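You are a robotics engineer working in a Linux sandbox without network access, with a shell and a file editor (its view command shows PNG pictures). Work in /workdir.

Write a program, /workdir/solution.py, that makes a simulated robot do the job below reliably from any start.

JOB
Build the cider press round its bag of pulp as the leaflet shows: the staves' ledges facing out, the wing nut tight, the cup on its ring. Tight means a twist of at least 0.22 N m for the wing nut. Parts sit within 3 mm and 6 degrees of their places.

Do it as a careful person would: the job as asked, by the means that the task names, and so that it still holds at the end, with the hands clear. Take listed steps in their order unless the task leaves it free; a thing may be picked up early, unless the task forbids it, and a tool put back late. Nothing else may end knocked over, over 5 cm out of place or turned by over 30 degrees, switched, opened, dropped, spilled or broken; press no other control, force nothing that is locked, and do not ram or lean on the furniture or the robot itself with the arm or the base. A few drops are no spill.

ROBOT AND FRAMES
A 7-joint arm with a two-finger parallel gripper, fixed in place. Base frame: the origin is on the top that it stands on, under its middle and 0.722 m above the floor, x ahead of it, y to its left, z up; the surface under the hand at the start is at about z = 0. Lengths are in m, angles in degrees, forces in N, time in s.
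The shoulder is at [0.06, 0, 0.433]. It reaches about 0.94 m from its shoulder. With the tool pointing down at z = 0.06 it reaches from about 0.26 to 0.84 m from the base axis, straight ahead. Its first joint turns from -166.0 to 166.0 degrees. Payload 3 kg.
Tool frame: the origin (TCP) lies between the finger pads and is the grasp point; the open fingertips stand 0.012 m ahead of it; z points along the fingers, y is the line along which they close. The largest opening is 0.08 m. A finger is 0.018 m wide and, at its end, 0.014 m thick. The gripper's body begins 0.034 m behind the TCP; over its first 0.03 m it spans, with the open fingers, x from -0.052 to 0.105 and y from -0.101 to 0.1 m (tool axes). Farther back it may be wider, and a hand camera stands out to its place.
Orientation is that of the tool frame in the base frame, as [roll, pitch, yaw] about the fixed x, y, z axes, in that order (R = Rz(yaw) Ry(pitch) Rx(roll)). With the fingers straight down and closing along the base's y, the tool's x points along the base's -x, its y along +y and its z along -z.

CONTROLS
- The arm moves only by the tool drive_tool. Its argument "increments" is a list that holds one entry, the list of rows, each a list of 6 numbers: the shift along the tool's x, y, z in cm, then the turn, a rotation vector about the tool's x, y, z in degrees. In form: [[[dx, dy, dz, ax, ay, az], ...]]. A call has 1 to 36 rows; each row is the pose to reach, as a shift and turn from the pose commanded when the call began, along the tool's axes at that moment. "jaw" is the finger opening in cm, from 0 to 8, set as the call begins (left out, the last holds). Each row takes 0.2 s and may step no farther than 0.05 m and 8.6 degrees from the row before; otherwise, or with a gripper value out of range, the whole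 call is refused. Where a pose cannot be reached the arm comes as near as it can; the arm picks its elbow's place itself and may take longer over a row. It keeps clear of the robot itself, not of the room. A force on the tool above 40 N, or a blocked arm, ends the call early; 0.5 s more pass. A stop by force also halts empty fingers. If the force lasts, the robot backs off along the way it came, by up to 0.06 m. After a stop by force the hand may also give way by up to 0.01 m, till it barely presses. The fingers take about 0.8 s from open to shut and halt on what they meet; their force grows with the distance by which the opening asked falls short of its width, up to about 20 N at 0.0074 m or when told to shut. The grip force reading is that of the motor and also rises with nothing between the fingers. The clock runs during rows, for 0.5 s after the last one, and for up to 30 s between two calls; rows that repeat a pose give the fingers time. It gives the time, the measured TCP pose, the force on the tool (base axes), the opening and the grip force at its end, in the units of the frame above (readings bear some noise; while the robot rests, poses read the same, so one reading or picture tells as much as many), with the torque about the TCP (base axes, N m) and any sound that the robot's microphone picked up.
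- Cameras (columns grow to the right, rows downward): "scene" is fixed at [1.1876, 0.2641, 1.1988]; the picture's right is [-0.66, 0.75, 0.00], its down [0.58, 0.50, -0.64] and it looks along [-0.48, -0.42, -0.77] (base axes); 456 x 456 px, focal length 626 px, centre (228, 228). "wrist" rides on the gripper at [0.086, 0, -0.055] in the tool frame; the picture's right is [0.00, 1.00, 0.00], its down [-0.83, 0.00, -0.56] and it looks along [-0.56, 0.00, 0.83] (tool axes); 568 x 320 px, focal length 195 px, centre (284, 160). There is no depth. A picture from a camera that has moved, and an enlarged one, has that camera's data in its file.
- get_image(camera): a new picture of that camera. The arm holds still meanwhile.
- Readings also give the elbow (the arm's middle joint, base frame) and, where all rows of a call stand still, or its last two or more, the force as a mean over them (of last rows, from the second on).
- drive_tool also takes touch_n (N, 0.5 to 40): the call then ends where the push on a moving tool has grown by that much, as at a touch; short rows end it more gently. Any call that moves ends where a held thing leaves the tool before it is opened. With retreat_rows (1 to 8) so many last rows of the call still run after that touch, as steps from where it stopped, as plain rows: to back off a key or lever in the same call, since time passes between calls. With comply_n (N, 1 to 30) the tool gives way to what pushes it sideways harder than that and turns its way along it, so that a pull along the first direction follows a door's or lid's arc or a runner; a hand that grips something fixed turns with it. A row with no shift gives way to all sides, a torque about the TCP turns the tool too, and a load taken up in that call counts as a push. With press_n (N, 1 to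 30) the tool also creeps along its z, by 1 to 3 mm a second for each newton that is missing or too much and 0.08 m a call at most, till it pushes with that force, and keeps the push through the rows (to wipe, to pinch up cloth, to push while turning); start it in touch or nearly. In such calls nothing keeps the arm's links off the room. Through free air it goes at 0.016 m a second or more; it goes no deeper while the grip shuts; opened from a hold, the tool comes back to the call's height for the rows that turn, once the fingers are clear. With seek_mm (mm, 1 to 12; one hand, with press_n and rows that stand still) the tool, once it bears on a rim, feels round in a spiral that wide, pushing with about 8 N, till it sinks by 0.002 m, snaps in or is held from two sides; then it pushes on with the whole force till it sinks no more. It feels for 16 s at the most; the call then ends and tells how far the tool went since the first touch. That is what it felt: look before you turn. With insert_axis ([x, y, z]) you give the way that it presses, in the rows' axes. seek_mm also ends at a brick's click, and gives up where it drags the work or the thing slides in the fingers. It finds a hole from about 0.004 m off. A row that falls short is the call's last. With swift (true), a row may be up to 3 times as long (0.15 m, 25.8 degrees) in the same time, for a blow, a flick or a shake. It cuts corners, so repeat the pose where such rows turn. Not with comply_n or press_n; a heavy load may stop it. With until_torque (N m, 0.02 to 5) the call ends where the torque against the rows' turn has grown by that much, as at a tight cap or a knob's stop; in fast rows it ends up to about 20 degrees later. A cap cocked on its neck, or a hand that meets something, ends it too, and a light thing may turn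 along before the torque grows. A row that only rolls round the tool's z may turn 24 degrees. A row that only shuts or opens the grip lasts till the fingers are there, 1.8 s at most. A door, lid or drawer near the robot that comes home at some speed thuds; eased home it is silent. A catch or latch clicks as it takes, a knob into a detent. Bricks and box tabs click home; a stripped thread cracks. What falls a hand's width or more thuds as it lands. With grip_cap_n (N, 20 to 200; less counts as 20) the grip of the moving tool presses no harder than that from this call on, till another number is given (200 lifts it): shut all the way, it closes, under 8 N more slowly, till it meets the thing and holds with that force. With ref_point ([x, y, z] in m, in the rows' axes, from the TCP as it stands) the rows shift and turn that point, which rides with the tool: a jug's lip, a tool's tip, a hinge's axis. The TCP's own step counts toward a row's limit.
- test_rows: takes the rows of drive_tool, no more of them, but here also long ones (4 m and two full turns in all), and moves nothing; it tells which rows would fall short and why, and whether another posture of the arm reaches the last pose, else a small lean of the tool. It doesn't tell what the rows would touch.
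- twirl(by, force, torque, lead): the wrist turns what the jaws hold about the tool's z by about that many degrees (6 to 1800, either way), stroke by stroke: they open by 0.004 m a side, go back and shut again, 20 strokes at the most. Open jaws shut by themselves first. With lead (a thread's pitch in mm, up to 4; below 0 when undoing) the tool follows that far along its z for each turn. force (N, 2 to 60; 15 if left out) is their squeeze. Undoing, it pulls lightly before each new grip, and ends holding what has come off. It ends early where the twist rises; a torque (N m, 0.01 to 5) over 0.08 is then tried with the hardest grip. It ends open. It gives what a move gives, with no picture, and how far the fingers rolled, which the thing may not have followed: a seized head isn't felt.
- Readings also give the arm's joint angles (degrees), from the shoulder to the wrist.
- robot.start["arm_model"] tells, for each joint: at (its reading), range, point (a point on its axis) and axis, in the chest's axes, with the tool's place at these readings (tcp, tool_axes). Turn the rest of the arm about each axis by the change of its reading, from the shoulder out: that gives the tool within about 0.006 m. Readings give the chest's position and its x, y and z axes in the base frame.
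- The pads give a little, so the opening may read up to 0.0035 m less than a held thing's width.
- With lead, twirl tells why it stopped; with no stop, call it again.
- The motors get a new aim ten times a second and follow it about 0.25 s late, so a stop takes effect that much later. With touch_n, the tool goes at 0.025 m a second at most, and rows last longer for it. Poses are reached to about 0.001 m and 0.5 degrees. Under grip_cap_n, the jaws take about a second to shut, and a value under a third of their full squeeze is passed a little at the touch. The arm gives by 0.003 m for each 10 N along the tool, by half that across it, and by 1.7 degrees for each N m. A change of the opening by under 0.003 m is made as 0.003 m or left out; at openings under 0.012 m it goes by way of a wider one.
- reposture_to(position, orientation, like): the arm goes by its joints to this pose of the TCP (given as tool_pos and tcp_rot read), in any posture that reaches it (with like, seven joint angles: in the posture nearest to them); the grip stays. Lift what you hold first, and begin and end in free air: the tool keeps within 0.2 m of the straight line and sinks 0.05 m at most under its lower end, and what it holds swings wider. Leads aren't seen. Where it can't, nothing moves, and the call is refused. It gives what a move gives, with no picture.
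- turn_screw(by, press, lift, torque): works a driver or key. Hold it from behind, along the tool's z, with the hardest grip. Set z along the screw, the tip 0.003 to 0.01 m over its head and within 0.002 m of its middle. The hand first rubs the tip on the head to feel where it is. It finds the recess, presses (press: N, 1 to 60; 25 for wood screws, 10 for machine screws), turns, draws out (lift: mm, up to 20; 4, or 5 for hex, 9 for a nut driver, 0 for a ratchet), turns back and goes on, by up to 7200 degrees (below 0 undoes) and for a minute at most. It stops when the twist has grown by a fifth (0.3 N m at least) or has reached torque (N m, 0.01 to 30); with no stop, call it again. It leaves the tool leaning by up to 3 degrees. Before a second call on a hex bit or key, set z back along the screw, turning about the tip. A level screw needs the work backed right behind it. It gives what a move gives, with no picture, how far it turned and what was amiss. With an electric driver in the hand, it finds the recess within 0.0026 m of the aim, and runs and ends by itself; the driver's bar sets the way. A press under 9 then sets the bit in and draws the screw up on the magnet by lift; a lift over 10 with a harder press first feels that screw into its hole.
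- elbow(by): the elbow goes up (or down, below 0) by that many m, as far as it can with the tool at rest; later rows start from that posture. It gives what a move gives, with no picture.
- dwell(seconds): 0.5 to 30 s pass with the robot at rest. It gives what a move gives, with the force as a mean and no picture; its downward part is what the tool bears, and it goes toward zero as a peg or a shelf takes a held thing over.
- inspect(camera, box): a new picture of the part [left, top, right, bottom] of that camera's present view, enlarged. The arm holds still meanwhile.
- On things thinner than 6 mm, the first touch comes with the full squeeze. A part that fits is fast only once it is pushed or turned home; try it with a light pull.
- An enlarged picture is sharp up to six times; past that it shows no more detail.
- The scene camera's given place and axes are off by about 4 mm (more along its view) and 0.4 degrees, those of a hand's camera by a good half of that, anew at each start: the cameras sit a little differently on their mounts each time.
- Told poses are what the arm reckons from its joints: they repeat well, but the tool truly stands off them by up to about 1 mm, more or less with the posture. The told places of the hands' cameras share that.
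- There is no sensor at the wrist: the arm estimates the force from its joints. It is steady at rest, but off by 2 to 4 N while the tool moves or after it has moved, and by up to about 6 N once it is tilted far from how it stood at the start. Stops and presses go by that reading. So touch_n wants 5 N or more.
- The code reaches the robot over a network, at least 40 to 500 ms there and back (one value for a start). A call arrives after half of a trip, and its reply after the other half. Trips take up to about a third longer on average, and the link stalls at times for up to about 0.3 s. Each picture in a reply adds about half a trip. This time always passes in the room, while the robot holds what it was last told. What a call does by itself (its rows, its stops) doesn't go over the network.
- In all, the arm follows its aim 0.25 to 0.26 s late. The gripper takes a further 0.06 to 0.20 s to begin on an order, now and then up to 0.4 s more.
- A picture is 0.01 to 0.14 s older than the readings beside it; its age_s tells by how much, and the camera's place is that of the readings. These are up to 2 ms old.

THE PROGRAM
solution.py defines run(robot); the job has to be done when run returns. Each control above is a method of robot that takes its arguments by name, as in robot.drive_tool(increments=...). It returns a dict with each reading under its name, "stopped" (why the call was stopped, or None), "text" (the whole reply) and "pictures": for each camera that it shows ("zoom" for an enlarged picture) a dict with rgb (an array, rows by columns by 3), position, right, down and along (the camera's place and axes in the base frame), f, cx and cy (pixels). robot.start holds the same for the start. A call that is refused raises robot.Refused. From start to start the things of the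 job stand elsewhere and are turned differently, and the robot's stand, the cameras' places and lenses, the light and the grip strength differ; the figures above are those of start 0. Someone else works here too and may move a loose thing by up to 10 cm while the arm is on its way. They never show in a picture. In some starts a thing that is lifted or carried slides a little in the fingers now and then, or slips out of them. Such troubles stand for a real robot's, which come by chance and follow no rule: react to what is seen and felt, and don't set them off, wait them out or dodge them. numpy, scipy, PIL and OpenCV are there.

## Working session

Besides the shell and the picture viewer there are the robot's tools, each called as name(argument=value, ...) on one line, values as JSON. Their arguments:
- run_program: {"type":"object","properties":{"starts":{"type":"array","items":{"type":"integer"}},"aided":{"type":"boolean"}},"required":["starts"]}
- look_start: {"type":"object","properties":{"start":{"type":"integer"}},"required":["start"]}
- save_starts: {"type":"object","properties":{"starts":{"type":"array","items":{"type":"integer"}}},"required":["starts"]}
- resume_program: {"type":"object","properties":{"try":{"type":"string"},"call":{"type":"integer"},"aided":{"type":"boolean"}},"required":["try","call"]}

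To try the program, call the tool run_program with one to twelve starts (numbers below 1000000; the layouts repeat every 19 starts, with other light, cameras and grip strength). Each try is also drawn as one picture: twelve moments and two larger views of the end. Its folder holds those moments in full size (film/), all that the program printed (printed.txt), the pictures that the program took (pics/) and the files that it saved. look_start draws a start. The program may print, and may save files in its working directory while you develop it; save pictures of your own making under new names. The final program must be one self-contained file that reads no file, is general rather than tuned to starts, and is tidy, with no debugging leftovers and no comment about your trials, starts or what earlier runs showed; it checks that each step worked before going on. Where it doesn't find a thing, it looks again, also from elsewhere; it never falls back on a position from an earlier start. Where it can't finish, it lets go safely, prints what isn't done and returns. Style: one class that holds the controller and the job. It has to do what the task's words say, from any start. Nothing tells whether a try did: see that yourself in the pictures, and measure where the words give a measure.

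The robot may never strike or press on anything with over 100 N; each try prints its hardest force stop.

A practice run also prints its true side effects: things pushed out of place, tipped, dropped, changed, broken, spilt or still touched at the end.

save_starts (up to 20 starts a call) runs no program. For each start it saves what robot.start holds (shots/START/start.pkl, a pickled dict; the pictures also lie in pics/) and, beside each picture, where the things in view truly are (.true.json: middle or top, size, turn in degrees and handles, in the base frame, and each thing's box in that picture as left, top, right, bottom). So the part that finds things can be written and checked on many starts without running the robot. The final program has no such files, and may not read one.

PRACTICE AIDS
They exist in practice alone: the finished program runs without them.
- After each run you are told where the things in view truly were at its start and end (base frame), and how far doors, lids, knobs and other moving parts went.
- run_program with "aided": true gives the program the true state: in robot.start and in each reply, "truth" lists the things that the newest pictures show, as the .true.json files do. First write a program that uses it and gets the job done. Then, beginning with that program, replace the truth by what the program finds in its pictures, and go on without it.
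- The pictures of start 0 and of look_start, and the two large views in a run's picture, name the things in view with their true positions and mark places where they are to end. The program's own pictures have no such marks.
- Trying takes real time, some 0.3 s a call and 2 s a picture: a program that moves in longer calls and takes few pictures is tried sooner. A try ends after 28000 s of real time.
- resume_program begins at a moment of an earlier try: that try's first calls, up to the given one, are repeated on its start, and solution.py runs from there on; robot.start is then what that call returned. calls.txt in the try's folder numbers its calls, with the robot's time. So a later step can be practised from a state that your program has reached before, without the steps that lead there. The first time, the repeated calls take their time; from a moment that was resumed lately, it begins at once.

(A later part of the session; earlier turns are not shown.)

```bash
cd /workdir && mkdir -p data && for s in $(seq 0 18); do f=$(ls -t runs/0{08,09,10}_start$s/survey.pk 2>/dev/null | head -1); cp $f data/survey$s.pk; done; ls data | wc -l
cat >> dev/devlib.py <<'E'
def unpack(G,d,mount=None):
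    v=G['Record'](told=d['told'],pose=d['told'] if mount is None else d['told']@mount,f=d['f'],centre=d['centre'],size=d['size'],image=d['image'].astype(np.float32),blockers=[])
    v.tool=v.told@G['inverse'](G['CAMERA'])
    v.blockers=[G['Record'](shape=G['finger_shape'](d.get('width',80)),pose=v.tool)]
    return v
def survey(G,s):
    V,W,tr=pickle.load(open('/workdir/data/survey%d.pk'%s,'rb'))
    return [unpack(G,v) for v in V],[unpack(G,v) for v in W],tr
E
cat > /tmp/t.py <<'E'
import sys; sys.path.insert(0,'/workdir/dev')
from devlib import *
G=load('p1_geom','dbg','p2_arm','p3_vision','p4_shapes','p5_find','p6_control'); globals().update(G)
np.set_printoptions(suppress=True,precision=2,linewidth=150)
out={}
for s in range(19):
    V,W,tr=survey(G,s); t0=time.time()
    st=[x for x in tr if x['name']=='press stand'][0]
    S=pose([*st['centre'][:2],st['centre'][2]-.111])@turn(Z,st['yaw'])@shift(-.0275)
    th=make_thing('stand',S.copy()); rng=np.random.default_rng(0); mount=np.eye(4)
    search_pose(th,W,[],np.array([.003,.003,.003,.015,.015,.02]),rng)
    near=[v for v in V if in_frame(v,S[None,:3,3]+.07*Z,60)[0]]
    for reach in (.006,.004,.003,.002,.0015):
        d=settle_pose(th,W+near,[],np.array([.005,.005,.005,.02,.02,.05]),reach,np.array([.003,.003,.003,.005,.005,.005]),np.array([.0003]*3+[.0006]*3))
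        mount=mount@twisted(np.eye(4),d)
        for v in V+W: v.pose=v.told@mount
    print(s,len(near),'mount',fmt(G,mount),'stand err',fmt(G,inverse(S)@th.pose),st['tilt'],np.round(edge_support(th,W,[]),2),round(time.time()-t0,1))
    out[s]=(mount,th.pose)
pickle.dump(out,open('data/mounts.pk','wb'))
E
python3 /tmp/t.py
```

```text
19
0 6 mount [-1.1  0.8  1.2] [-0.1  -0.15  0.  ] stand err [ 0.2  0.7 -0.8] [-0.04 -0.04 -0.07] 0 [   0.86 1730.55] 1.1
1 4 mount [-1.1  0.7 -0.7] [-0.05 -0.15  0.08] stand err [-1.8  0.6 -0.7] [-0.01  0.07  0.08] 0 [   0.81 1808.17] 0.8
2 3 mount [0.2 2.  0.7] [-0.07  0.11 -0.19] stand err [-1.9 -1.7  0.2] [-0.53  1.47  0.48] 2 [   0.87 1781.38] 0.7
3 4 mount [2.1 1.9 1. ] [0.13 0.03 0.32] stand err [-3.7  1.4  0.4] [0.52 2.22 0.06] 2 [   0.86 1745.59] 0.8
4 4 mount [-1.   0.8 -3.5] [ 0.02 -0.07  0.14] stand err [-0.5 -0.6 -0.7] [-0.06  0.06  0.51] 0 [   0.87 1783.04] 0.8
5 6 mount [ 1.2  1.7 -3.1] [ 0.08 -0.06 -0.14] stand err [-0.9  0.8 -0.3] [-0.02  0.11 -0.43] 0 [   0.87 1746.59] 1.1
6 2 mount [-5.3 -0.4  2.6] [0.06 0.09 0.21] stand err [ 1.1 -1.7  0.3] [-0.12  0.07  0.28] 0 [   0.89 1854.37] 0.6
7 4 mount [-0.3  0.3  0.5] [-0.    0.06  0.28] stand err [-0.6  3.2 -0.4] [1.42 0.03 0.36] 1 [   0.87 1821.77] 0.9
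8 2 mount [-1.8  2.8 -3.3] [0.01 0.26 0.43] stand err [-0.5  0.2  0.4] [-0.1   0.17 -0.17] 0 [   0.87 1818.97] 0.6
9 4 mount [0.  0.7 7.1] [ 0.14  0.08 -0.01] stand err [ 0.1 -1.2 -0.2] [-0.   -0.19  0.31] 0 [   0.87 1901.3 ] 0.9
10 2 mount [ 1.  -0.3 -0.9] [0.02 0.36 0.21] stand err [-0.3  0.6 -0.9] [ 0.13  0.15 -0.42] 0 [   0.87 1819.67] 0.6
11 4 mount [1.2 1.8 3. ] [-0.05 -0.17 -0.1 ] stand err [-0.6 -1.1 -0.4] [ 0.04 -0.03 -0.14] 0 [   0.87 1837.28] 0.9
12 3 mount [-0.5  0.8 -1.2] [-0.14  0.34  0.03] stand err [-0.9  0.9 -0.4] [0.14 0.09 0.09] 0 [   0.89 1803.68] 0.7
13 3 mount [-1.4 -0.1  1.4] [-0.13 -0.18 -0.18] stand err [ 1.3  1.4 -0.4] [ 0.1  -0.15 -0.23] 0 [   0.88 1771.45] 0.7
14 2 mount [1.1 0.1 1.6] [ 0.08 -0.07  0.09] stand err [ 1.2 -0.1  1.2] [ 0.26 -0.22 -0.1 ] 0 [   0.8  1840.34] 0.7
15 5 mount [1.8 0.5 0.6] [ 0.07 -0.28  0.33] stand err [-0.6  1.  -1.9] [ 0.03 -0.13 -0.07] 0 [   0.83 1768.06] 1.0
16 3 mount [-0.7 -1.2 -2.2] [ 0.11  0.23 -0.22] stand err [-1.7  2.  -1.1] [ 0.05  0.09 -0.26] 0 [   0.66 1827.45] 0.7
17 3 mount [-2.6 -1.1 -1.8] [ 0.11 -0.04  0.21] stand err [-1.2  0.7 -0.5] [-0.05  0.15 -0.13] 0 [   0.87 1826.22] 0.7
18 4 mount [-0.   1.6 -0.9] [0.17 0.   0.25] stand err [1.2 0.4 0.3] [ 0.01 -0.05 -0.44] 0 [   0.89 1950.83] 0.9
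```

```bash
cd /workdir && cat >> dev/devlib.py <<'E'
def calsurvey(G,s):
    V,W,tr=survey(G,s); mount,S=pickle.load(open('/workdir/data/mounts.pk','rb'))[s]
    for v in V+W: v.pose=v.told@mount
    return V,W,tr,S
E
cat > /tmp/t.py <<'E'
import sys; sys.path.insert(0,'/workdir/dev')
from devlib import *
G=load('p1_geom','dbg','p2_arm','p3_vision','p4_shapes','p5_find','p6_control'); globals().update(G)
np.set_printoptions(suppress=True,precision=2,linewidth=150)
import warnings; warnings.simplefilter('ignore')
ims=[]; M={}
for s in range(19):
    V,W,tr,S=calsurvey(G,s)
    xs=np.arange(-.4,1.1,.004); ys=np.arange(-1,1.05,.004)
    cells=np.stack([*np.meshgrid(xs,ys),np.full((len(ys),len(xs)),.009)],-1)
    seen=np.array([in_frame(v,cells) for v in V]); g=np.array([is_green(sample(v,cells)) for v in V])&seen
    m=((g.sum(0)>=np.maximum(1,0.6*seen.sum(0)))).astype(np.uint8)
    m=cv2.morphologyEx(m,cv2.MORPH_OPEN,np.ones((5,5)))
    n,l,stt,_=cv2.connectedComponentsWithStats(cv2.dilate(m,np.ones((9,9)))); m=m*(l==1+stt[1:,4].argmax())
    r=cv2.minAreaRect(cells[m>0][:,:2].astype(np.float32))
    yaw=r[2]+(90 if r[1][0]<r[1][1] else 0)
    hoop=np.array([t for t in tr if t['name']=='hoop'][0]['centre'])
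    if (hoop[:2]-r[0])@heading(yaw)[:2]<0: yaw+=180
    print(s,np.round(r[0],3),np.round(sorted(r[1]),3),round(yaw,1))
    T=pose([*r[0],0])@turn(Z,yaw); M[s]=T
    if s in (0,3,9,16):
        xs=np.arange(-.62,.62,.0014); ys=np.arange(.46,-.36,-.0014)
        cells=carry(T,np.stack([*np.meshgrid(xs,ys),np.full((len(ys),len(xs)),.009)],-1))
        st=np.array([np.where(in_frame(v,cells)[...,None],sample(v,cells),np.nan) for v in V])
        ims.append(np.nan_to_num(np.nanmedian(st,0))[...,::-1].astype(np.uint8))
grid(ims,2,'/tmp/m.png'); pickle.dump(M,open('data/mats.pk','wb'))
E
python3 /tmp/t.py
```

```text
0 [ 0.39 -0.39] [0.52 0.94] 359.1
1 [0.39 0.26] [0.52 0.94] 89.2
2 [0.38 0.36] [0.52 0.93] 90.0
3 [0.59 0.04] [0.52 0.94] 45.0
4 [0.59 0.04] [0.52 0.94] 45.7
5 [ 0.4 -0.4] [0.52 0.94] 359.7
6 [0.39 0.4 ] [0.52 0.93] 89.3
7 [ 0.51 -0.05] [0.52 0.94] 45.0
8 [0.39 0.35] [0.52 0.93] 90.0
9 [ 0.44 -0.11] [0.52 0.94] 46.4
10 [0.4  0.34] [0.52 0.94] 90.8
11 [0.57 0.02] [0.52 0.94] 43.9
12 [0.4  0.27] [0.52 0.94] 90.0
13 [0.4  0.56] [0.5  0.52] 180.0
14 [0.58 0.03] [0.52 0.94] 45.6
15 [0.4  0.35] [0.52 0.94] 90.0
16 [0.39 0.34] [0.52 0.93] 89.1
17 [0.4  0.35] [0.51 0.93] 90.0
18 [ 0.52 -0.03] [0.52 0.94] 44.7
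```

View /tmp/m.png

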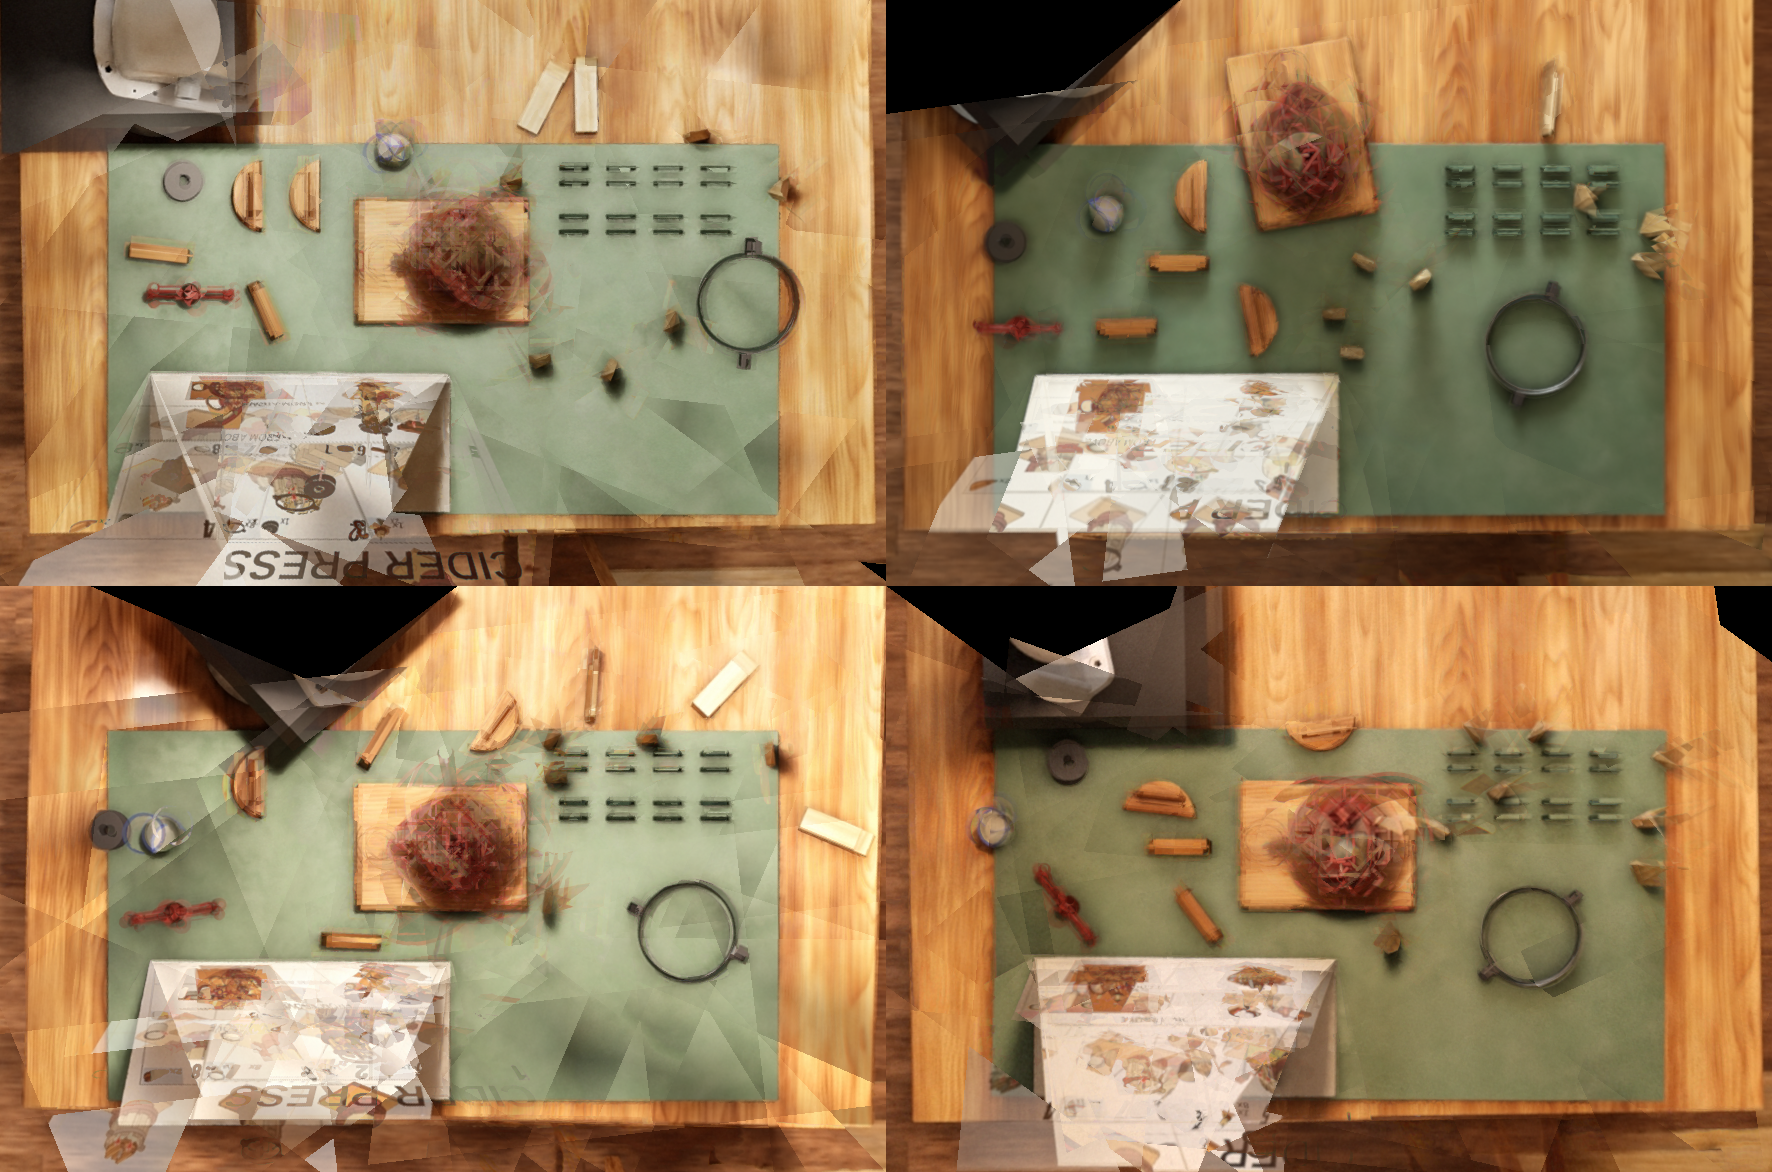

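```bash
cd /workdir && cat > /tmp/t.py <<'E'
import sys; sys.path.insert(0,'/workdir/dev')
from devlib import *
G=load('p1_geom','dbg','p2_arm','p3_vision','p4_shapes','p5_find','p6_control'); globals().update(G)
np.set_printoptions(suppress=True,precision=2,linewidth=150)
M=pickle.load(open('data/mats.pk','rb'))
def mk(P):
    ribs=[box(P['x0']+P['dx']*i-P['l'],P['x0']+P['dx']*i+P['l'],P['y0']+P['dy']*j+s*P['g']-P['t'],P['y0']+P['dy']*j+s*P['g']+P['t'],9,P['h']) for i in range(4) for j in range(2) for s in(-1,1)]
    leaf=np.r_[box(P['lx0'],P['lx1'],P['ly0'],P['ly0'],P['lz0'],P['lz0']),box(P['lx0'],P['lx1'],P['ly1'],P['ly1'],P['lz1'],P['lz1']),box(P['lx0'],P['lx1'],P['ly1']-2,P['ly1']-2,P['lz1']-2,P['lz1']-2),box(P['lx0'],P['lx1'],P['ly0']-2,P['ly0']-2,P['lz0']-2,P['lz0']-2)]
    return make_shape([box(-P['a'],P['a'],-P['b'],P['b'],0,9),*ribs,leaf],piece=12,grain=40)
ims=[]
for s in (0,9,6):
    V,W,tr,S=calsurvey(G,s)
    P=dict(a=470,b=260,x0=182,dx=66.5,l=20,y0=147,dy=70,g=10,t=2.5,h=21,lx0=-410,lx1=10,ly0=-64,lz0=12,ly1=-245,lz1=284)
    th=Record(name='mat',shape=mk(P),pose=M[s].copy())
    paramfit(G,mk,P,[k for k in P],th,V,4,0.012,5.,False)
    paramfit(G,mk,P,[k for k in P],th,V,3,0.004,3.)
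    print(fmt(G,th.pose))
    if s==0: ims=[overlay(G,V[k],[th],[make_thing('stand',S)],1.5) for k in (3,5,9,10,13,15)]
grid(ims,2,'/tmp/m.png')
E
python3 /tmp/t.py
```

```text
a=468.04(0.20) b=257.56(0.15) x0=183.51(0.22) dx=65.77(0.09) l=20.91(0.08) y0=145.26(0.10) dy=69.15(0.06) g=10.96(0.02) t=-0.00(0.02) h=10.25(0.16) lx0=-409.93(0.19) lx1=12.26(0.24) ly0=-63.69(0.11) lz0=11.11(0.22) ly1=-232.98(0.28) lz1=304.16(0.37)
[ 391.2 -392.2    3.4] [-0.15 -0.22 -1.08]
a=468.17(0.15) b=258.78(0.07) x0=184.28(0.15) dx=65.60(0.05) l=19.68(0.06) y0=145.59(0.08) dy=69.18(0.05) g=10.94(0.03) t=0.68(2.83) h=15.58(0.14) lx0=-409.95(0.15) lx1=12.60(0.15) ly0=-62.97(0.10) lz0=13.12(0.20) ly1=-232.49(0.28) lz1=303.68(0.41)
[ 443.3 -110.4    0.1] [-0.13  0.02 46.32]
a=468.34(0.26) b=258.02(0.15) x0=182.82(0.16) dx=65.53(0.06) l=20.52(0.04) y0=145.61(0.12) dy=67.63(0.06) g=10.70(0.02) t=3.41(0.02) h=25.64(0.19) lx0=-409.31(0.24) lx1=11.77(0.17) ly0=-63.51(0.09) lz0=12.93(0.19) ly1=-231.72(0.28) lz1=305.29(0.37)
[392.  393.9   0.9] [-0.02 -0.23 89.3 ]
```

View /tmp/m.png

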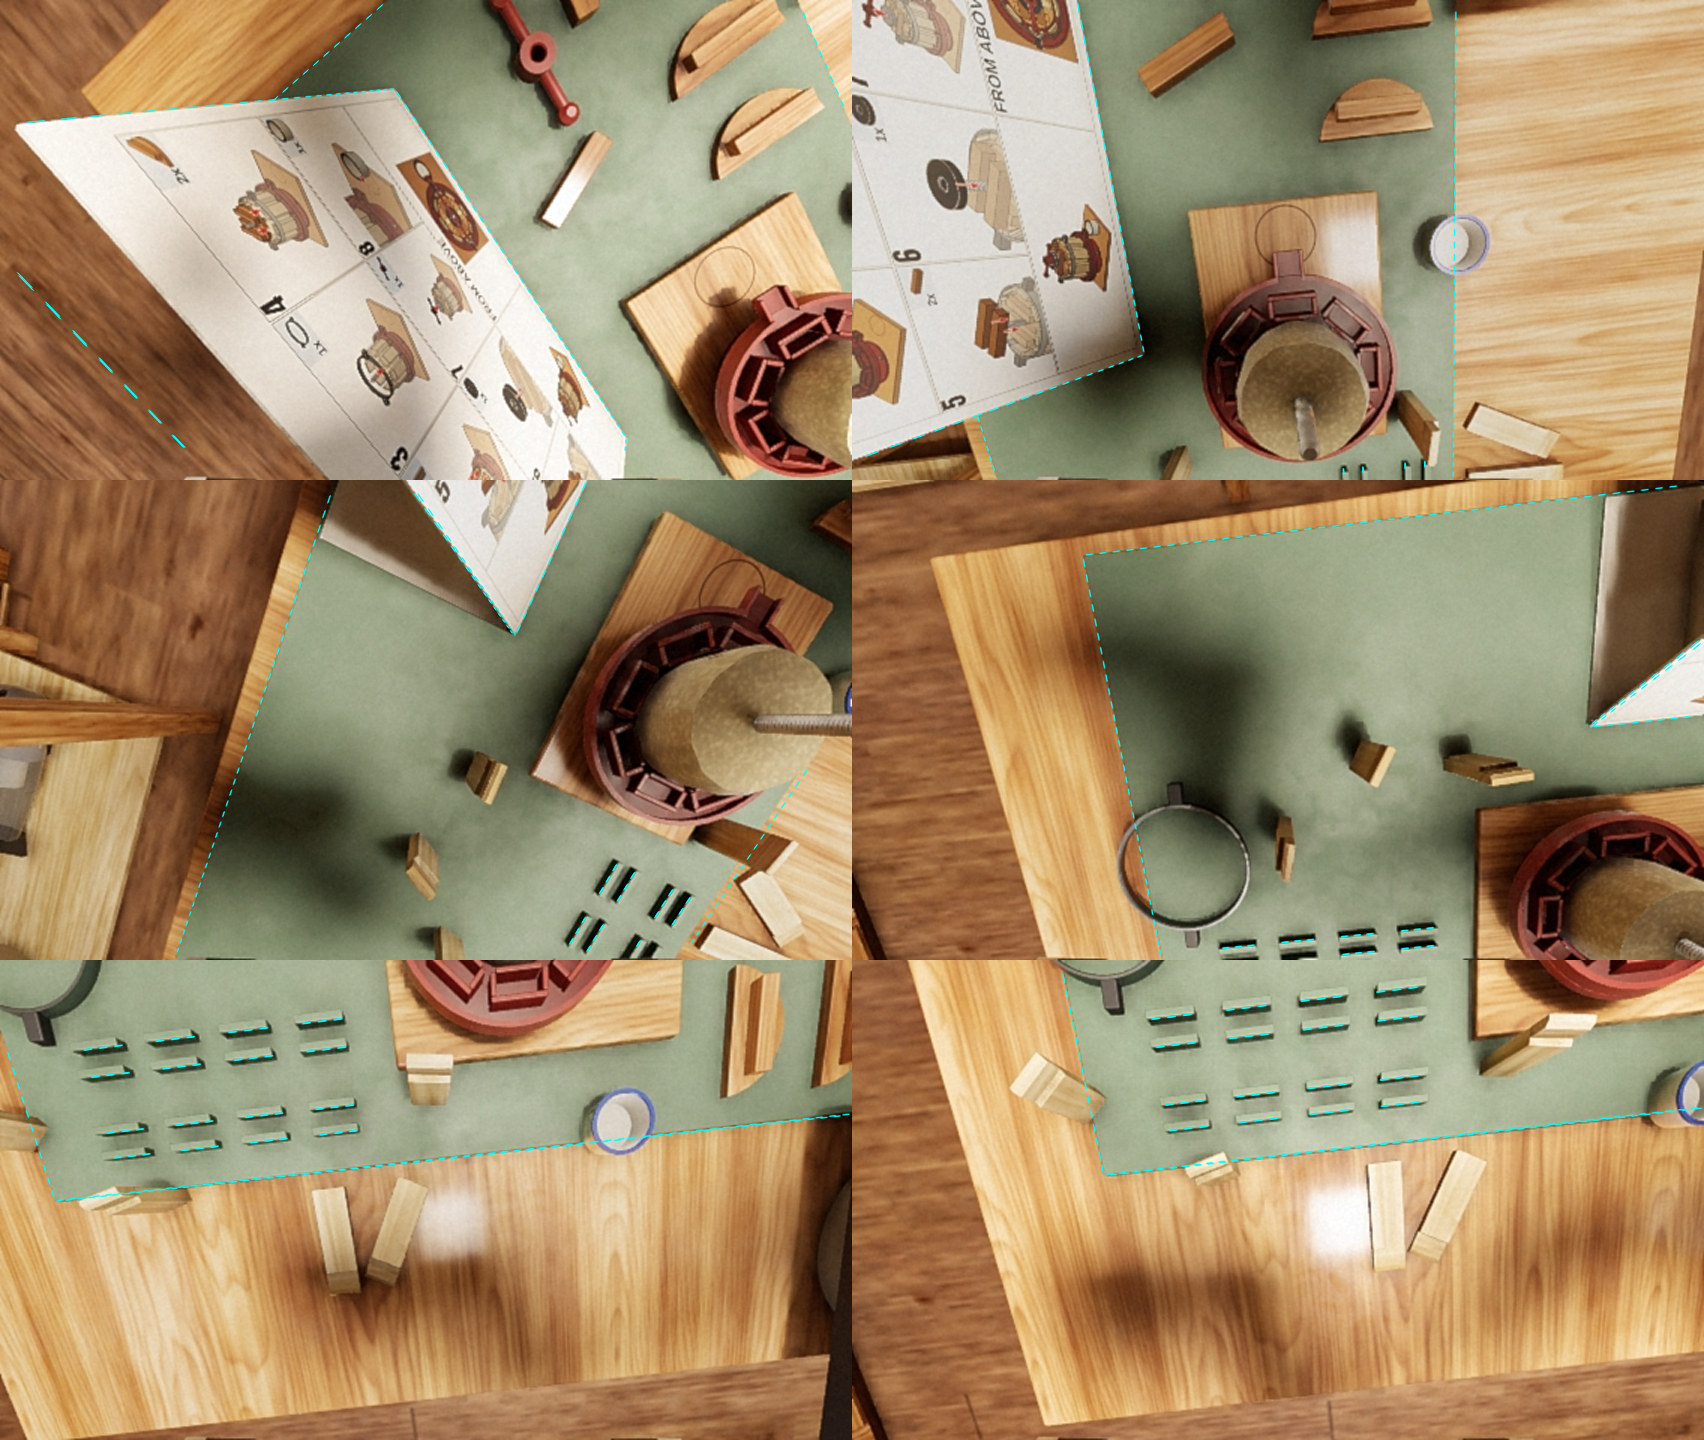

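```bash
cd /workdir && sed -i 's/P=dict(a=470.*/P=dict(a=469,b=259,x0=183,dx=65.6,l=20.5,y0=145.5,dy=68.5,g=10.7,t=3,h=25,lx0=-410,lx1=12,ly0=-63.5,lz0=12,ly1=-220,lz1=283)/; s/V,4,0.012,5.,False/V,2,0.005,2.,False/; s/for s in (0,9,6)/for s in (0,9,6,4,12)/' /tmp/t.py && python3 /tmp/t.py
cat > /tmp/t2.py <<'E'
import sys; sys.path.insert(0,'/workdir/dev')
from devlib import *
G=load('p1_geom','dbg','p2_arm','p3_vision','p4_shapes','p5_find','p6_control'); globals().update(G)
def mk(P):
    socket = [box(P['r2'], P['r3'], -P['w1'], P['w1'], P['fl'], P['st']), box(P['r0'], P['r1'], -P['w0'], P['w0'], P['fl'], P['st']),
              box(P['r1'], P['r2'], P['w0'], P['w1'], P['fl'], P['st']), box(P['r1'], P['r2'], -P['w1'], -P['w0'], P['fl'], P['st'])]
    spout = [box(80, P['sx'], -P['sy'], P['sy'], P['s0'], P['fl']), box(84, P['sx'], P['si'], P['sy'], P['fl'], P['s1']), box(84, P['sx'], -P['sy'], -P['si'], P['fl'], P['s1'])]
    return make_shape([box(P['b0'], P['b1'], -P['by'], P['by'], 0, P['bt']), lathe((P['R'], P['tb']), (P['R'], P['fl']), sides=48),
                       *tube(P['Ri'], P['R'], P['fl'], P['rt'], 48, skip=1), *spout, *around(socket, 8)],
                      [lathe((62, 15), (62, 57.5)), lathe((46, 65), (50, 80), (50, 139), (45, 147)),
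                       lathe((6, 147), (6, 219), (4, 222), sides=12)],grain=60)
R=[]
for s in (0,4,6,9,12,18):
    V,W,tr,S=calsurvey(G,s)
    P=dict(r0=50.6,r1=53.9,r2=67.7,r3=71.6,w0=16.4,w1=20.4,fl=65,st=83,sx=106,sy=12.4,si=9,s0=61.5,s1=72.5,b0=-95,b1=150,by=88,bt=15,R=86,Ri=82,tb=57.5,rt=76)
    th=Record(name='stand',shape=mk(P),pose=S)
    paramfit(G,mk,P,[k for k in P if k!='st'],th,W,2,0.0015,1.,False); R.append(list(P.values()))
print(' '.join('%s=%.2f(%.2f)'%x for x in zip(P,np.median(R,0),np.std(R,0))))
E
timeout 550 python3 /tmp/t2.py
```

```text
a=469.08(0.20) b=258.92(0.14) x0=182.38(0.18) dx=66.04(0.05) l=20.62(0.04) y0=147.40(0.10) dy=67.98(0.05) g=10.72(0.02) t=3.24(0.02) h=22.65(0.13) lx0=-410.91(0.19) lx1=10.62(0.22) ly0=-61.81(0.10) lz0=12.90(0.21) ly1=-219.60(0.26) lz1=285.73(0.35)
[ 391.4 -393.     0.3] [ 0.03  0.02 -1.01]
a=468.38(0.17) b=259.06(0.12) x0=182.18(0.13) dx=65.95(0.04) l=20.50(0.03) y0=146.61(0.10) dy=67.92(0.05) g=10.71(0.02) t=3.33(0.02) h=24.49(0.11) lx0=-409.95(0.17) lx1=10.99(0.14) ly0=-62.19(0.10) lz0=14.53(0.18) ly1=-219.30(0.28) lz1=285.21(0.44)
[ 444.5 -109.7   -0.2] [ 0.07  0.04 46.38]
a=469.59(0.26) b=259.08(0.15) x0=183.03(0.16) dx=65.73(0.06) l=20.59(0.04) y0=146.37(0.12) dy=67.84(0.06) g=10.73(0.02) t=3.42(0.02) h=25.62(0.19) lx0=-409.11(0.24) lx1=11.27(0.18) ly0=-62.68(0.09) lz0=15.71(0.19) ly1=-218.17(0.24) lz1=287.87(0.33)
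[392.6 394.8  -1.3] [ 0.16 -0.16 89.35]
a=469.56(0.24) b=258.97(0.17) x0=182.50(0.23) dx=65.98(0.06) l=20.69(0.04) y0=146.63(0.12) dy=67.92(0.06) g=10.68(0.02) t=3.24(0.02) h=24.45(0.14) lx0=-410.27(0.23) lx1=11.01(0.27) ly0=-62.24(0.10) lz0=13.95(0.23) ly1=-216.38(0.26) lz1=282.36(0.43)
[592.2  37.9  -0.2] [-0.15 -0.01 45.67]
a=468.77(0.19) b=259.01(0.12) x0=182.29(0.13) dx=65.82(0.05) l=20.57(0.04) y0=146.72(0.09) dy=67.79(0.05) g=10.73(0.02) t=3.48(0.02) h=25.34(0.14) lx0=-409.48(0.18) lx1=10.79(0.15) ly0=-62.13(0.08) lz0=14.80(0.17) ly1=-216.67(0.21) lz1=281.92(0.30)
[402.1 268.2  -0.6] [-0.09 -0.11 90.14]
r0=50.74(0.08) r1=53.40(0.06) r2=67.97(0.05) r3=71.07(0.08) w0=16.68(0.05) w1=19.98(0.04) fl=64.82(0.43) st=83.00(0.00) sx=106.12(0.13) sy=12.12(0.13) si=9.26(0.16) s0=61.44(0.59) s1=73.29(0.27) b0=-94.89(0.15) b1=150.02(0.22) by=87.93(0.17) bt=15.56(0.27) R=86.33(0.07) Ri=82.12(0.06) tb=57.87(0.19) rt=76.23(0.16)
```

```bash
cd /workdir && python3 - <<'E'
p='/workdir/dev/p4_shapes.py'
s=open(p).read()
a=s.index("def stand_shape"); b=s.index("def stave_shape")
s=s[:a]+'''def stand_shape():
    socket = [box(68, 71, -20, 20, 65, 83), box(50.7, 53.4, -16.7, 16.7, 65, 83),
              box(53.4, 68, 16.7, 20, 65, 83), box(53.4, 68, -20, -16.7, 65, 83)]
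    spout = [box(80, 106, -12.1, 12.1, 61.5, 65), box(84, 106, 9.2, 12.1, 65, 73), box(84, 106, -12.1, -9.2, 65, 73)]
    return make_shape([box(-95, 150, -88, 88, 0, 15.8), lathe((86.2, 58), (86.2, 65), sides=48),
                       *tube(82.1, 86.2, 65, 76.2, 48, skip=1), *spout, *around(socket, 8)],
                      [lathe((62, 15), (62, 58)), lathe((46, 65), (50, 80), (50, 139), (45, 147)),
                       lathe((6, 147), (6, 219), (4, 222), sides=12)])


def mat_shape():
    """The green mat with the rack and the leaflet that stand on it."""
    ribs = [box(162 + 66 * k, 203 + 66 * k, y - 3.3, y + 3.3, 9, 25) for k in range(4) for y in (136, 157.4, 204, 225.4)]
    leaflet = [(x, y, z) for x in (-410, 11) for y, z in ((-62, 13), (-218, 285), (-221, 283), (-65, 9))]
    shape = make_shape([box(-469, 469, -259, 259, 0, 9), *ribs, np.array(leaflet)],
                       [np.array([(x, y, z) for x in (-410, 11) for y, z in ((-70, 9), (-259, 9), (-215, 270))])],
                       piece=12, grain=7)
    shape.skin = shape.skin[shape.skin[:, 2] > 0.011]
    return shape


'''+s[b:]
s=s.replace('''    "stand": stand_shape(),''','''    "mat": mat_shape(),
    "stand": stand_shape(),''').replace("MAT_SIZE = np.array([0.95, 0.52])","MAT_SIZE = np.array([0.938, 0.518])")
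open(p,'w').write(s)

p='/workdir/dev/p3_vision.py'
s=open(p).read()
s=s.replace('''def edge_profiles(view, thing, others, reach, steps=41):
    """For each visible edge piece, how edge-like the picture is within reach across it."""
    shape, axes, eye = thing.shape, thing.pose[:3, :3], view.pose[:3, 3]
    mid, half = carry(thing.pose, shape.mid), shape.half @ axes.T
    ray = unit(mid - eye)
    face1, face2 = (np.sum(n @ axes.T * ray, 1) < 0 for n in (shape.n1, shape.n2))
    across = np.cross(half, ray)
    keep = ((face1 != face2) | (shape.sharp & face1)) & (np.linalg.norm(across, axis=1) > 0.4 * MM)
''','''def showing(shape, eye):
    """Which edge pieces are outlines or creases that face the eye (given in the shape's frame)."""
    face1, face2 = (np.sum(n * (shape.mid - eye), 1) < 0 for n in (shape.n1, shape.n2))
    return (face1 != face2) | (shape.sharp & face1)


def edge_profiles(view, thing, others, reach, steps=41):
    """For each visible edge piece, how edge-like the picture is within reach across it."""
    shape, eye = thing.shape, view.pose[:3, 3]
    mid, half = carry(thing.pose, shape.mid), shape.half @ thing.pose[:3, :3].T
    across = np.cross(half, unit(mid - eye))
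    keep = showing(shape, carry(inverse(thing.pose), eye)) & (np.linalg.norm(across, axis=1) > 0.4 * MM)
''')
open(p,'w').write(s)
E
cat > dev/p5_find.py <<'E'


# ---------------------------------------------------------------- finding things

CELL = 0.0025
LEVEL = MAT_HEIGHT / 2
UPRIGHT, FLAT, ON_EDGE = np.eye(4), turn(Y, -90), turn(X, 90)

# For each part: how many there are, and its rests as (attitude, span and step of its turn).
PARTS = {
    "stand": (1, [(UPRIGHT, 360, 4)]),
    "hoop": (1, [(UPRIGHT, 180, 5)]),
    "half plate": (2, [(UPRIGHT, 360, 6)]),
    "wing nut": (1, [(UPRIGHT, 180, 5)]),
    "cup": (1, [(UPRIGHT, 1, 1)]),
    "disc": (1, [(UPRIGHT, 1, 1)]),
    "block": (2, [(UPRIGHT, 180, 6)]),
    "stave": (8, [(UPRIGHT, 360, 15), (FLAT, 180, 5), (ON_EDGE, 180, 5)]),
}


def is_green(rgb):
    red, green, blue = np.moveaxis(rgb + 8, -1, 0)
    return (green > 0.91 * red) & (green > 1.16 * blue)


def lattice(frame, half_x, half_y, cell):
    """Points of a level grid round the frame's origin."""
    xs, ys = np.meshgrid(np.arange(-half_x, half_x, cell), np.arange(-half_y, half_y, cell))
    return carry(frame, np.stack([xs, ys, 0 * xs], -1))


def ground(mat, points, border=0.0):
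    """Height of the table or the mat under the points."""
    return MAT_HEIGHT * (np.abs(carry(inverse(mat.pose), points)[..., :2]) < MAT_SIZE / 2 + border).all(-1)


def guess_mat(views):
    """The level pose at which the mat covers most of the green in the pictures."""
    best = (-np.inf, None)
    for yaw in np.arange(0, 180, 1.5):
        cells = lattice(shift(0.3, 0, MAT_HEIGHT) @ turn(Z, yaw), 1.0, 1.0, 0.01)
        if yaw == 0:
            seen = np.array([in_frame(v, cells) for v in views])
            green = np.sum([is_green(sample(v, cells)) for v in views] * seen, 0) / (seen.sum(0) + 0.5)
            green, corner = np.maximum(green - 0.3, -0.05).astype(np.float32), cells[0, 0, :2]
        turned = cv2.remap(green, ((cells[..., :2] - corner) / 0.01).astype(np.float32), None, cv2.INTER_LINEAR)
        cover = cv2.blur(turned, tuple(np.rint(MAT_SIZE / 0.01).astype(int)), borderType=cv2.BORDER_CONSTANT)
        if cover.max() > best[0]:
            best = (cover.max(), pose(cells.reshape(-1, 3)[cover.argmax()] * (X + Y)) @ turn(Z, yaw))
    return best[1]


def edge_field(views, cells, height):
    """The edges on which the pictures agree in a level plane: strength and doubled direction."""
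    rows, columns = cells.shape[:2]
    plane = np.c_[cells[0, 1] - cells[0, 0], cells[1, 0] - cells[0, 0], cells[0, 0] + height * Z]
    total, count = np.zeros((rows, columns, 2), np.float32), np.ones((rows, columns), np.float32)
    for view in views:
        lens = np.array([[view.f, 0, view.centre[0]], [0, view.f, view.centre[1]], [0, 0, 1]])
        warp = lens @ view.pose[:3, :3].T @ (plane - np.outer(view.pose[:3, 3], Z))
        flat, seen = (cv2.warpPerspective(image, warp, (columns, rows), flags=cv2.INTER_LINEAR | cv2.WARP_INVERSE_MAP)
                      for image in (cv2.GaussianBlur(view.image, None, 0.7), np.ones(view.size[::-1], np.uint8)))
        seen = cv2.erode(seen, np.ones((5, 5)))
        x, y, w, h = cv2.boundingRect(seen)
        if w:
            part = np.s_[y:y + h, x:x + w]
            level = 8 * (cv2.blur(flat[part], (7, 7)) + 20)
            gx, gy = (cv2.Sobel(flat[part], -1, *order) / level for order in ((1, 0), (0, 1)))
            a, b = (cv2.transform(g, np.ones((1, 3))) for g in (gx * gx - gy * gy, 2 * gx * gy))
            size = np.sqrt(cv2.magnitude(a, b)) + 1e-6
            gain = seen[part] / (size * (size + 0.06))
            total[part] += cv2.merge([a * gain, b * gain])
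            count[part] += seen[part]
    return total / count[..., None]


def resting(shape, attitude):
    """The pose in which the shape, so turned, rests on z = 0 with its middle over the origin."""
    corners = carry(attitude, shape.corners)
    return shift(*-(corners.min(0) + corners.max(0))[:2] / 2, -corners[:, 2].min()) @ attitude


def outline(shape, rest):
    """The level edge pieces of a resting shape: place, direction and how often they show from above."""
    mid, along = carry(rest, shape.mid), unit(shape.half @ rest[:3, :3].T)
    eyes = [0.45 * Z + 0.2 * heading(a) for a in range(20, 380, 45)]
    share = np.mean([showing(shape, carry(inverse(rest), eye)) & ~hidden(shape, rest, eye, mid) for eye in eyes], 0)
    keep = np.flatnonzero((np.abs(along[:, 2]) < 0.3) & (share > 0.2))
    keep = np.random.default_rng(0).permutation(keep)[:70]
    return mid[keep], np.arctan2(along[keep, 1], along[keep, 0]), share[keep] * np.linalg.norm(shape.half[keep], axis=1)


def propose(name, rests, planes, cells, most):
    """Poses at which the part's outline agrees best with the edge planes, the best first."""
    shape, proposals = SHAPES[name], []
    across = bearing(cells[0, 1] - cells[0, 0])
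    rows, columns = cells.shape[:2]
    for attitude, span, step in rests:
        rest = resting(shape, attitude)
        mid, along, weight = outline(shape, rest)
        best, best_yaw = np.zeros((rows, columns), np.float32), np.zeros((rows, columns))
        for yaw in range(0, span, step):
            offsets = np.rint(carry(turn(Z, yaw), mid) / [CELL, CELL, LEVEL]).astype(int)
            sectors = np.rint((np.degrees(along) + yaw) / 15).astype(int) % 12
            score = np.zeros((rows, columns), np.float32)
            for (x, y, level), sector, w in zip(offsets + [PAD, PAD, 0], sectors, weight / weight.sum()):
                score += np.float32(w) * planes(level)[sector, y:y + rows, x:x + columns]
            best_yaw[score > best] = yaw
            best = np.maximum(best, score)
        peaks = np.argwhere((best == cv2.dilate(best, np.ones((9, 9)))) & (best > 0))
        for r, c in peaks[np.argsort(-best[tuple(peaks.T)])[:most]]:
            proposals.append((best[r, c] / 255, pose(cells[r, c]) @ turn(Z, across + best_yaw[r, c]) @ rest))
    return sorted(proposals, key=lambda proposal: -proposal[0])


PAD = 64


def edge_planes(views, cells, mat):
    """A function from a level over the ground to the edge strengths there, in twelve directions."""
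    on_mat = ground(mat, cells)[..., None] > 0
    field = lru_cache(maxsize=4)(lambda level: edge_field(views, cells, level * LEVEL))

    @lru_cache(maxsize=None)
    def planes(level):
        edges = np.where(on_mat, field(level + 2), field(level))
        doubled = np.radians(30 * np.arange(12))
        strengths = [np.clip(-255 * (edges @ np.float32([np.cos(a), np.sin(a)])), 0, 255).astype(np.uint8) for a in doubled]
        return np.pad(strengths, ((0, 0), (PAD, PAD), (PAD, PAD)))

    return planes
E
cat > /tmp/t.py <<'E'
import sys; sys.path.insert(0,'/workdir/dev')
from devlib import *
G=load('p1_geom','dbg','p2_arm','p3_vision','p4_shapes','p5_find','p6_control'); globals().update(G)
np.set_printoptions(suppress=True,precision=2,linewidth=150)
rng=np.random.default_rng(0); out={}
for s in range(19):
    V,W,tr=survey(G,s); t0=time.time(); m0=pickle.load(open('data/mounts.pk','rb'))[s][0]
    T=guess_mat(V); t1=time.time(); c=[]
    for a in (0,180):
        th=make_thing('mat',T@turn(Z,a))
        search_pose(th,V,[],np.array([.008,.008,1e-5,1e-5,1e-5,.015]),rng)
        settle_pose(th,V,[],np.array([.005,.005,1e-5,1e-5,1e-5,.01]),.008)
        c.append((edge_support(th,V,[])[0],th))
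    sup,th=max(c,key=lambda x:x[0]); mount=np.eye(4)
    for reach in (.008,.005,.003):
        d=settle_pose(th,V,[],np.array([.005,.005,.0005,.001,.001,.01]),reach,np.array([.003,.003,.003,.005,.005,.005]))
        mount=mount@twisted(np.eye(4),d)
        for v in V+W: v.pose=v.told@mount
    print(s,np.round([x[0] for x in c],2),round(edge_support(th,V,[])[0],2),np.round(gap(T,th.pose),3),fmt(G,th.pose),'| mount diff',fmt(G,inverse(m0)@mount),round(t1-t0,1),round(time.time()-t1,1))
    out[s]=th.pose,mount
pickle.dump(out,open('data/mats.pk','wb'))
E
python3 /tmp/t.py
```

```text
0 [0.44 0.65] 0.81 [  0.  179.4] [ 391.5 -392.5    0.1] [-0.11  0.13 -0.9 ] | mount diff [-0.5  0.6 -0.3] [ 0.03  0.1  -0.07] 0.2 0.8
1 [0.57 0.39] 0.82 [0.01 0.86] [386.4 254.3  -0.7] [-0.1  -0.02 89.15] | mount diff [-0.6 -0.8  0.5] [-0.09 -0.04 -0.02] 0.2 0.8
2 [0.63 0.38] 0.79 [0.01 0.23] [380.6 357.    0. ] [-0.   -0.01 89.77] | mount diff [ 0.5 -0.5 -0.5] [-0.07 -0.09 -0.11] 0.2 0.7
3 [0.56 0.32] 0.73 [0.01 0.19] [595.9  38.6   1.9] [-0.16 -0.11 45.02] | mount diff [-0.8 -0.7 -2. ] [-0.23  0.15 -0.09] 0.2 0.7
4 [0.61 0.38] 0.82 [0.01 0.73] [592.1  37.9   0.5] [-0.16  0.04 45.71] | mount diff [-0.2  0.2 -0.5] [0.01 0.09 0.  ] 0.2 0.6
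5 [0.68 0.51] 0.84 [0.01 0.41] [ 395.2 -399.4   -0.1] [-0.09  0.1  -0.38] | mount diff [-0.4  0.3  0.2] [0.07 0.09 0.02] 0.2 0.8
6 [0.63 0.4 ] 0.82 [0.01 0.52] [392.5 394.9  -0.5] [ 0.    0.08 89.48] | mount diff [ 1.5 -2.   0. ] [-0.17 -0.17 -0.18] 0.2 0.7
7 [0.73 0.4 ] 0.83 [0.01 0.24] [508.6 -53.    1.1] [-0.14 -0.04 44.81] | mount diff [0.7 0.5 0.1] [-0.02 -0.11 -0.07] 0.2 0.7
8 [0.61 0.37] 0.8 [0.   0.25] [393.8 349.4   0.8] [-0.22  0.08 90.1 ] | mount diff [ 1.  -2.8 -0.9] [-0.37 -0.11 -0.22] 0.2 0.7
9 [0.55 0.36] 0.81 [0.01 1.38] [ 444.2 -110.3   -0.7] [-0.14  0.06 46.37] | mount diff [ 0.3 -1.1  0.4] [-0.14 -0.04  0.  ] 0.2 0.9
10 [0.59 0.42] 0.79 [0.01 0.74] [396.2 335.8  -0.3] [-0.13 -0.01 90.73] | mount diff [ 0.6 -0.6 -0.3] [-0.06 -0.17 -0.17] 0.2 0.7
11 [0.62 0.4 ] 0.81 [0.02 0.5 ] [570.9  19.5  -0. ] [-0.02 -0.05 44.  ] | mount diff [ 0.2 -0.  -0.2] [-0.02 -0.07 -0.07] 0.2 0.8
12 [0.71 0.45] 0.83 [0.   0.22] [403.  268.2   0.5] [-0.17 -0.01 90.14] | mount diff [ 1.3  0.5 -0.3] [-0.01 -0.17 -0.01] 0.2 0.8
13 [0.63 0.4 ] 0.85 [0.02 0.17] [401.2 338.4  -0. ] [-0.1   0.02 90.13] | mount diff [-1.   0.8 -0.1] [0.13 0.18 0.  ] 0.2 0.7
14 [0.64 0.36] 0.81 [0.01 0.74] [585.3  24.3   1.4] [-0.09  0.08 45.73] | mount diff [ 0.4 -0.4  0.1] [-0.14 -0.08  0.22] 0.2 0.7
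15 [0.68 0.4 ] 0.82 [0.   0.18] [402.4 347.3   0. ] [-0.17  0.06 90.01] | mount diff [-0.5  0.4 -1.5] [0.07 0.17 0.02] 0.2 0.6
16 [0.59 0.34] 0.77 [0.01 0.31] [390.5 339.8   0.2] [-0.14 -0.05 88.78] | mount diff [ 0.5 -3.3 -2.3] [-0.16 -0.17 -0.05] 0.1 0.6
17 [0.66 0.47] 0.85 [0.   0.07] [394.1 349.5  -0. ] [-0.02  0.05 90.05] | mount diff [ 0.9 -0.9 -0.6] [-0.07 -0.16 -0.19] 0.2 0.7
18 [0.78 0.46] 0.84 [0.01 0.33] [520.2 -33.    0.9] [ 0.05  0.03 44.67] | mount diff [ 0.6  0.1 -0.5] [-0.04 -0.06 -0.04] 0.2 0.8
```

```bash
cd /workdir && cat >> dev/devlib.py <<'E'
NAMES={'press stand':'stand','packing block':'block','iron disc':'disc','enamel cup':'cup'}
def matsurvey(G,s):
    V,W,tr=survey(G,s); T,mount=pickle.load(open('/workdir/data/mats.pk','rb'))[s]
    for v in V+W: v.pose=v.told@mount
    T=G['pose'](T[:3,3]*[1,1,0])@G['turn'](G['Z'],G['bearing'](T[:3,0]))
    for t in tr: t['name']=NAMES.get(t['name'],t['name'])
    return V,W,tr,G['make_thing']('mat',T)
E
cat > /tmp/t.py <<'E'
import sys; sys.path.insert(0,'/workdir/dev')
from devlib import *
G=load('p1_geom','dbg','p2_arm','p3_vision','p4_shapes','p5_find','p6_control'); globals().update(G)
np.set_printoptions(suppress=True,precision=2,linewidth=150)
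for s in map(int,sys.argv[1:]):
    V,W,tr,mat=matsurvey(G,s); t0=time.time()
    cells=lattice(mat.pose@shift(0,.12),.66,.38,CELL); planes=edge_planes(V,cells,mat)
    out=[]
    for name,(n,rests) in PARTS.items():
        P=propose(name,rests,planes,cells,40)
        C=np.array([carry(p,SHAPES[name].centre) for _,p in P]); r=[]
        for t in tr:
            if t['name']==name:
                d=np.linalg.norm((C-t['centre'])*[1,1,.4],axis=1); k=np.flatnonzero(d<.012)
                r.append('%d:%.2f'%(k[0],P[k[0]][0]) if len(k) else 'MISS')
        out.append('%s %s (next %.2f)'%(name,' '.join(r),P[n][0]))
    print(s,round(time.time()-t0,1),'; '.join(out))
E
python3 /tmp/t.py 0 1 2 3 9 16
```

```text
0 3.2 stand 0:0.51 (next 0.36); hoop 0:0.50 (next 0.25); half plate 1:0.52 0:0.54 (next 0.37); wing nut  (next 0.32); cup 0:0.48 (next 0.24); disc 0:0.39 (next 0.27); block 1:0.54 0:0.58 (next 0.42); stave MISS 5:0.43 2:0.48 4:0.45 0:0.48 12:0.40 1:0.48 7:0.42 (next 0.41)
1 3.1 stand 0:0.52 (next 0.39); hoop 0:0.56 (next 0.28); half plate 1:0.54 0:0.57 (next 0.38); wing nut  (next 0.31); cup 0:0.53 (next 0.27); disc 0:0.48 (next 0.33); block 0:0.62 1:0.59 (next 0.44); stave 11:0.43 4:0.45 0:0.52 25:0.40 29:0.40 1:0.50 3:0.45 21:0.41 (next 0.44)
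2 2.6 stand 0:0.44 (next 0.36); hoop 0:0.54 (next 0.26); half plate 1:0.53 0:0.54 (next 0.38); wing nut  (next 0.33); cup 0:0.55 (next 0.22); disc 0:0.49 (next 0.34); block 1:0.55 0:0.57 (next 0.45); stave 3:0.46 0:0.48 19:0.41 10:0.43 1:0.47 2:0.46 17:0.42 8:0.44 (next 0.44)
3 2.7 stand 0:0.41 (next 0.36); hoop 0:0.54 (next 0.37); half plate 1:0.55 0:0.56 (next 0.40); wing nut  (next 0.33); cup 0:0.54 (next 0.28); disc 0:0.46 (next 0.34); block 0:0.58 1:0.53 (next 0.49); stave 23:0.39 2:0.45 1:0.45 6:0.41 73:0.35 43:0.37 0:0.51 37:0.38 (next 0.41)
9 3.0 stand 0:0.52 (next 0.39); hoop 0:0.54 (next 0.24); half plate 3:0.37 0:0.49 (next 0.40); wing nut  (next 0.32); cup 0:0.51 (next 0.25); disc 0:0.45 (next 0.33); block 0:0.55 3:0.43 (next 0.44); stave 0:0.59 2:0.47 1:0.47 3:0.46 18:0.37 7:0.42 5:0.44 14:0.38 (next 0.41)
16 2.7 stand 0:0.56 (next 0.39); hoop 0:0.53 (next 0.28); half plate 2:0.39 0:0.58 (next 0.39); wing nut  (next 0.35); cup 0:0.47 (next 0.20); disc 0:0.47 (next 0.35); block 0:0.61 1:0.56 (next 0.46); stave 78:0.34 37:0.38 9:0.42 6:0.44 3:0.45 1:0.46 17:0.39 28:0.39 (next 0.42)
```

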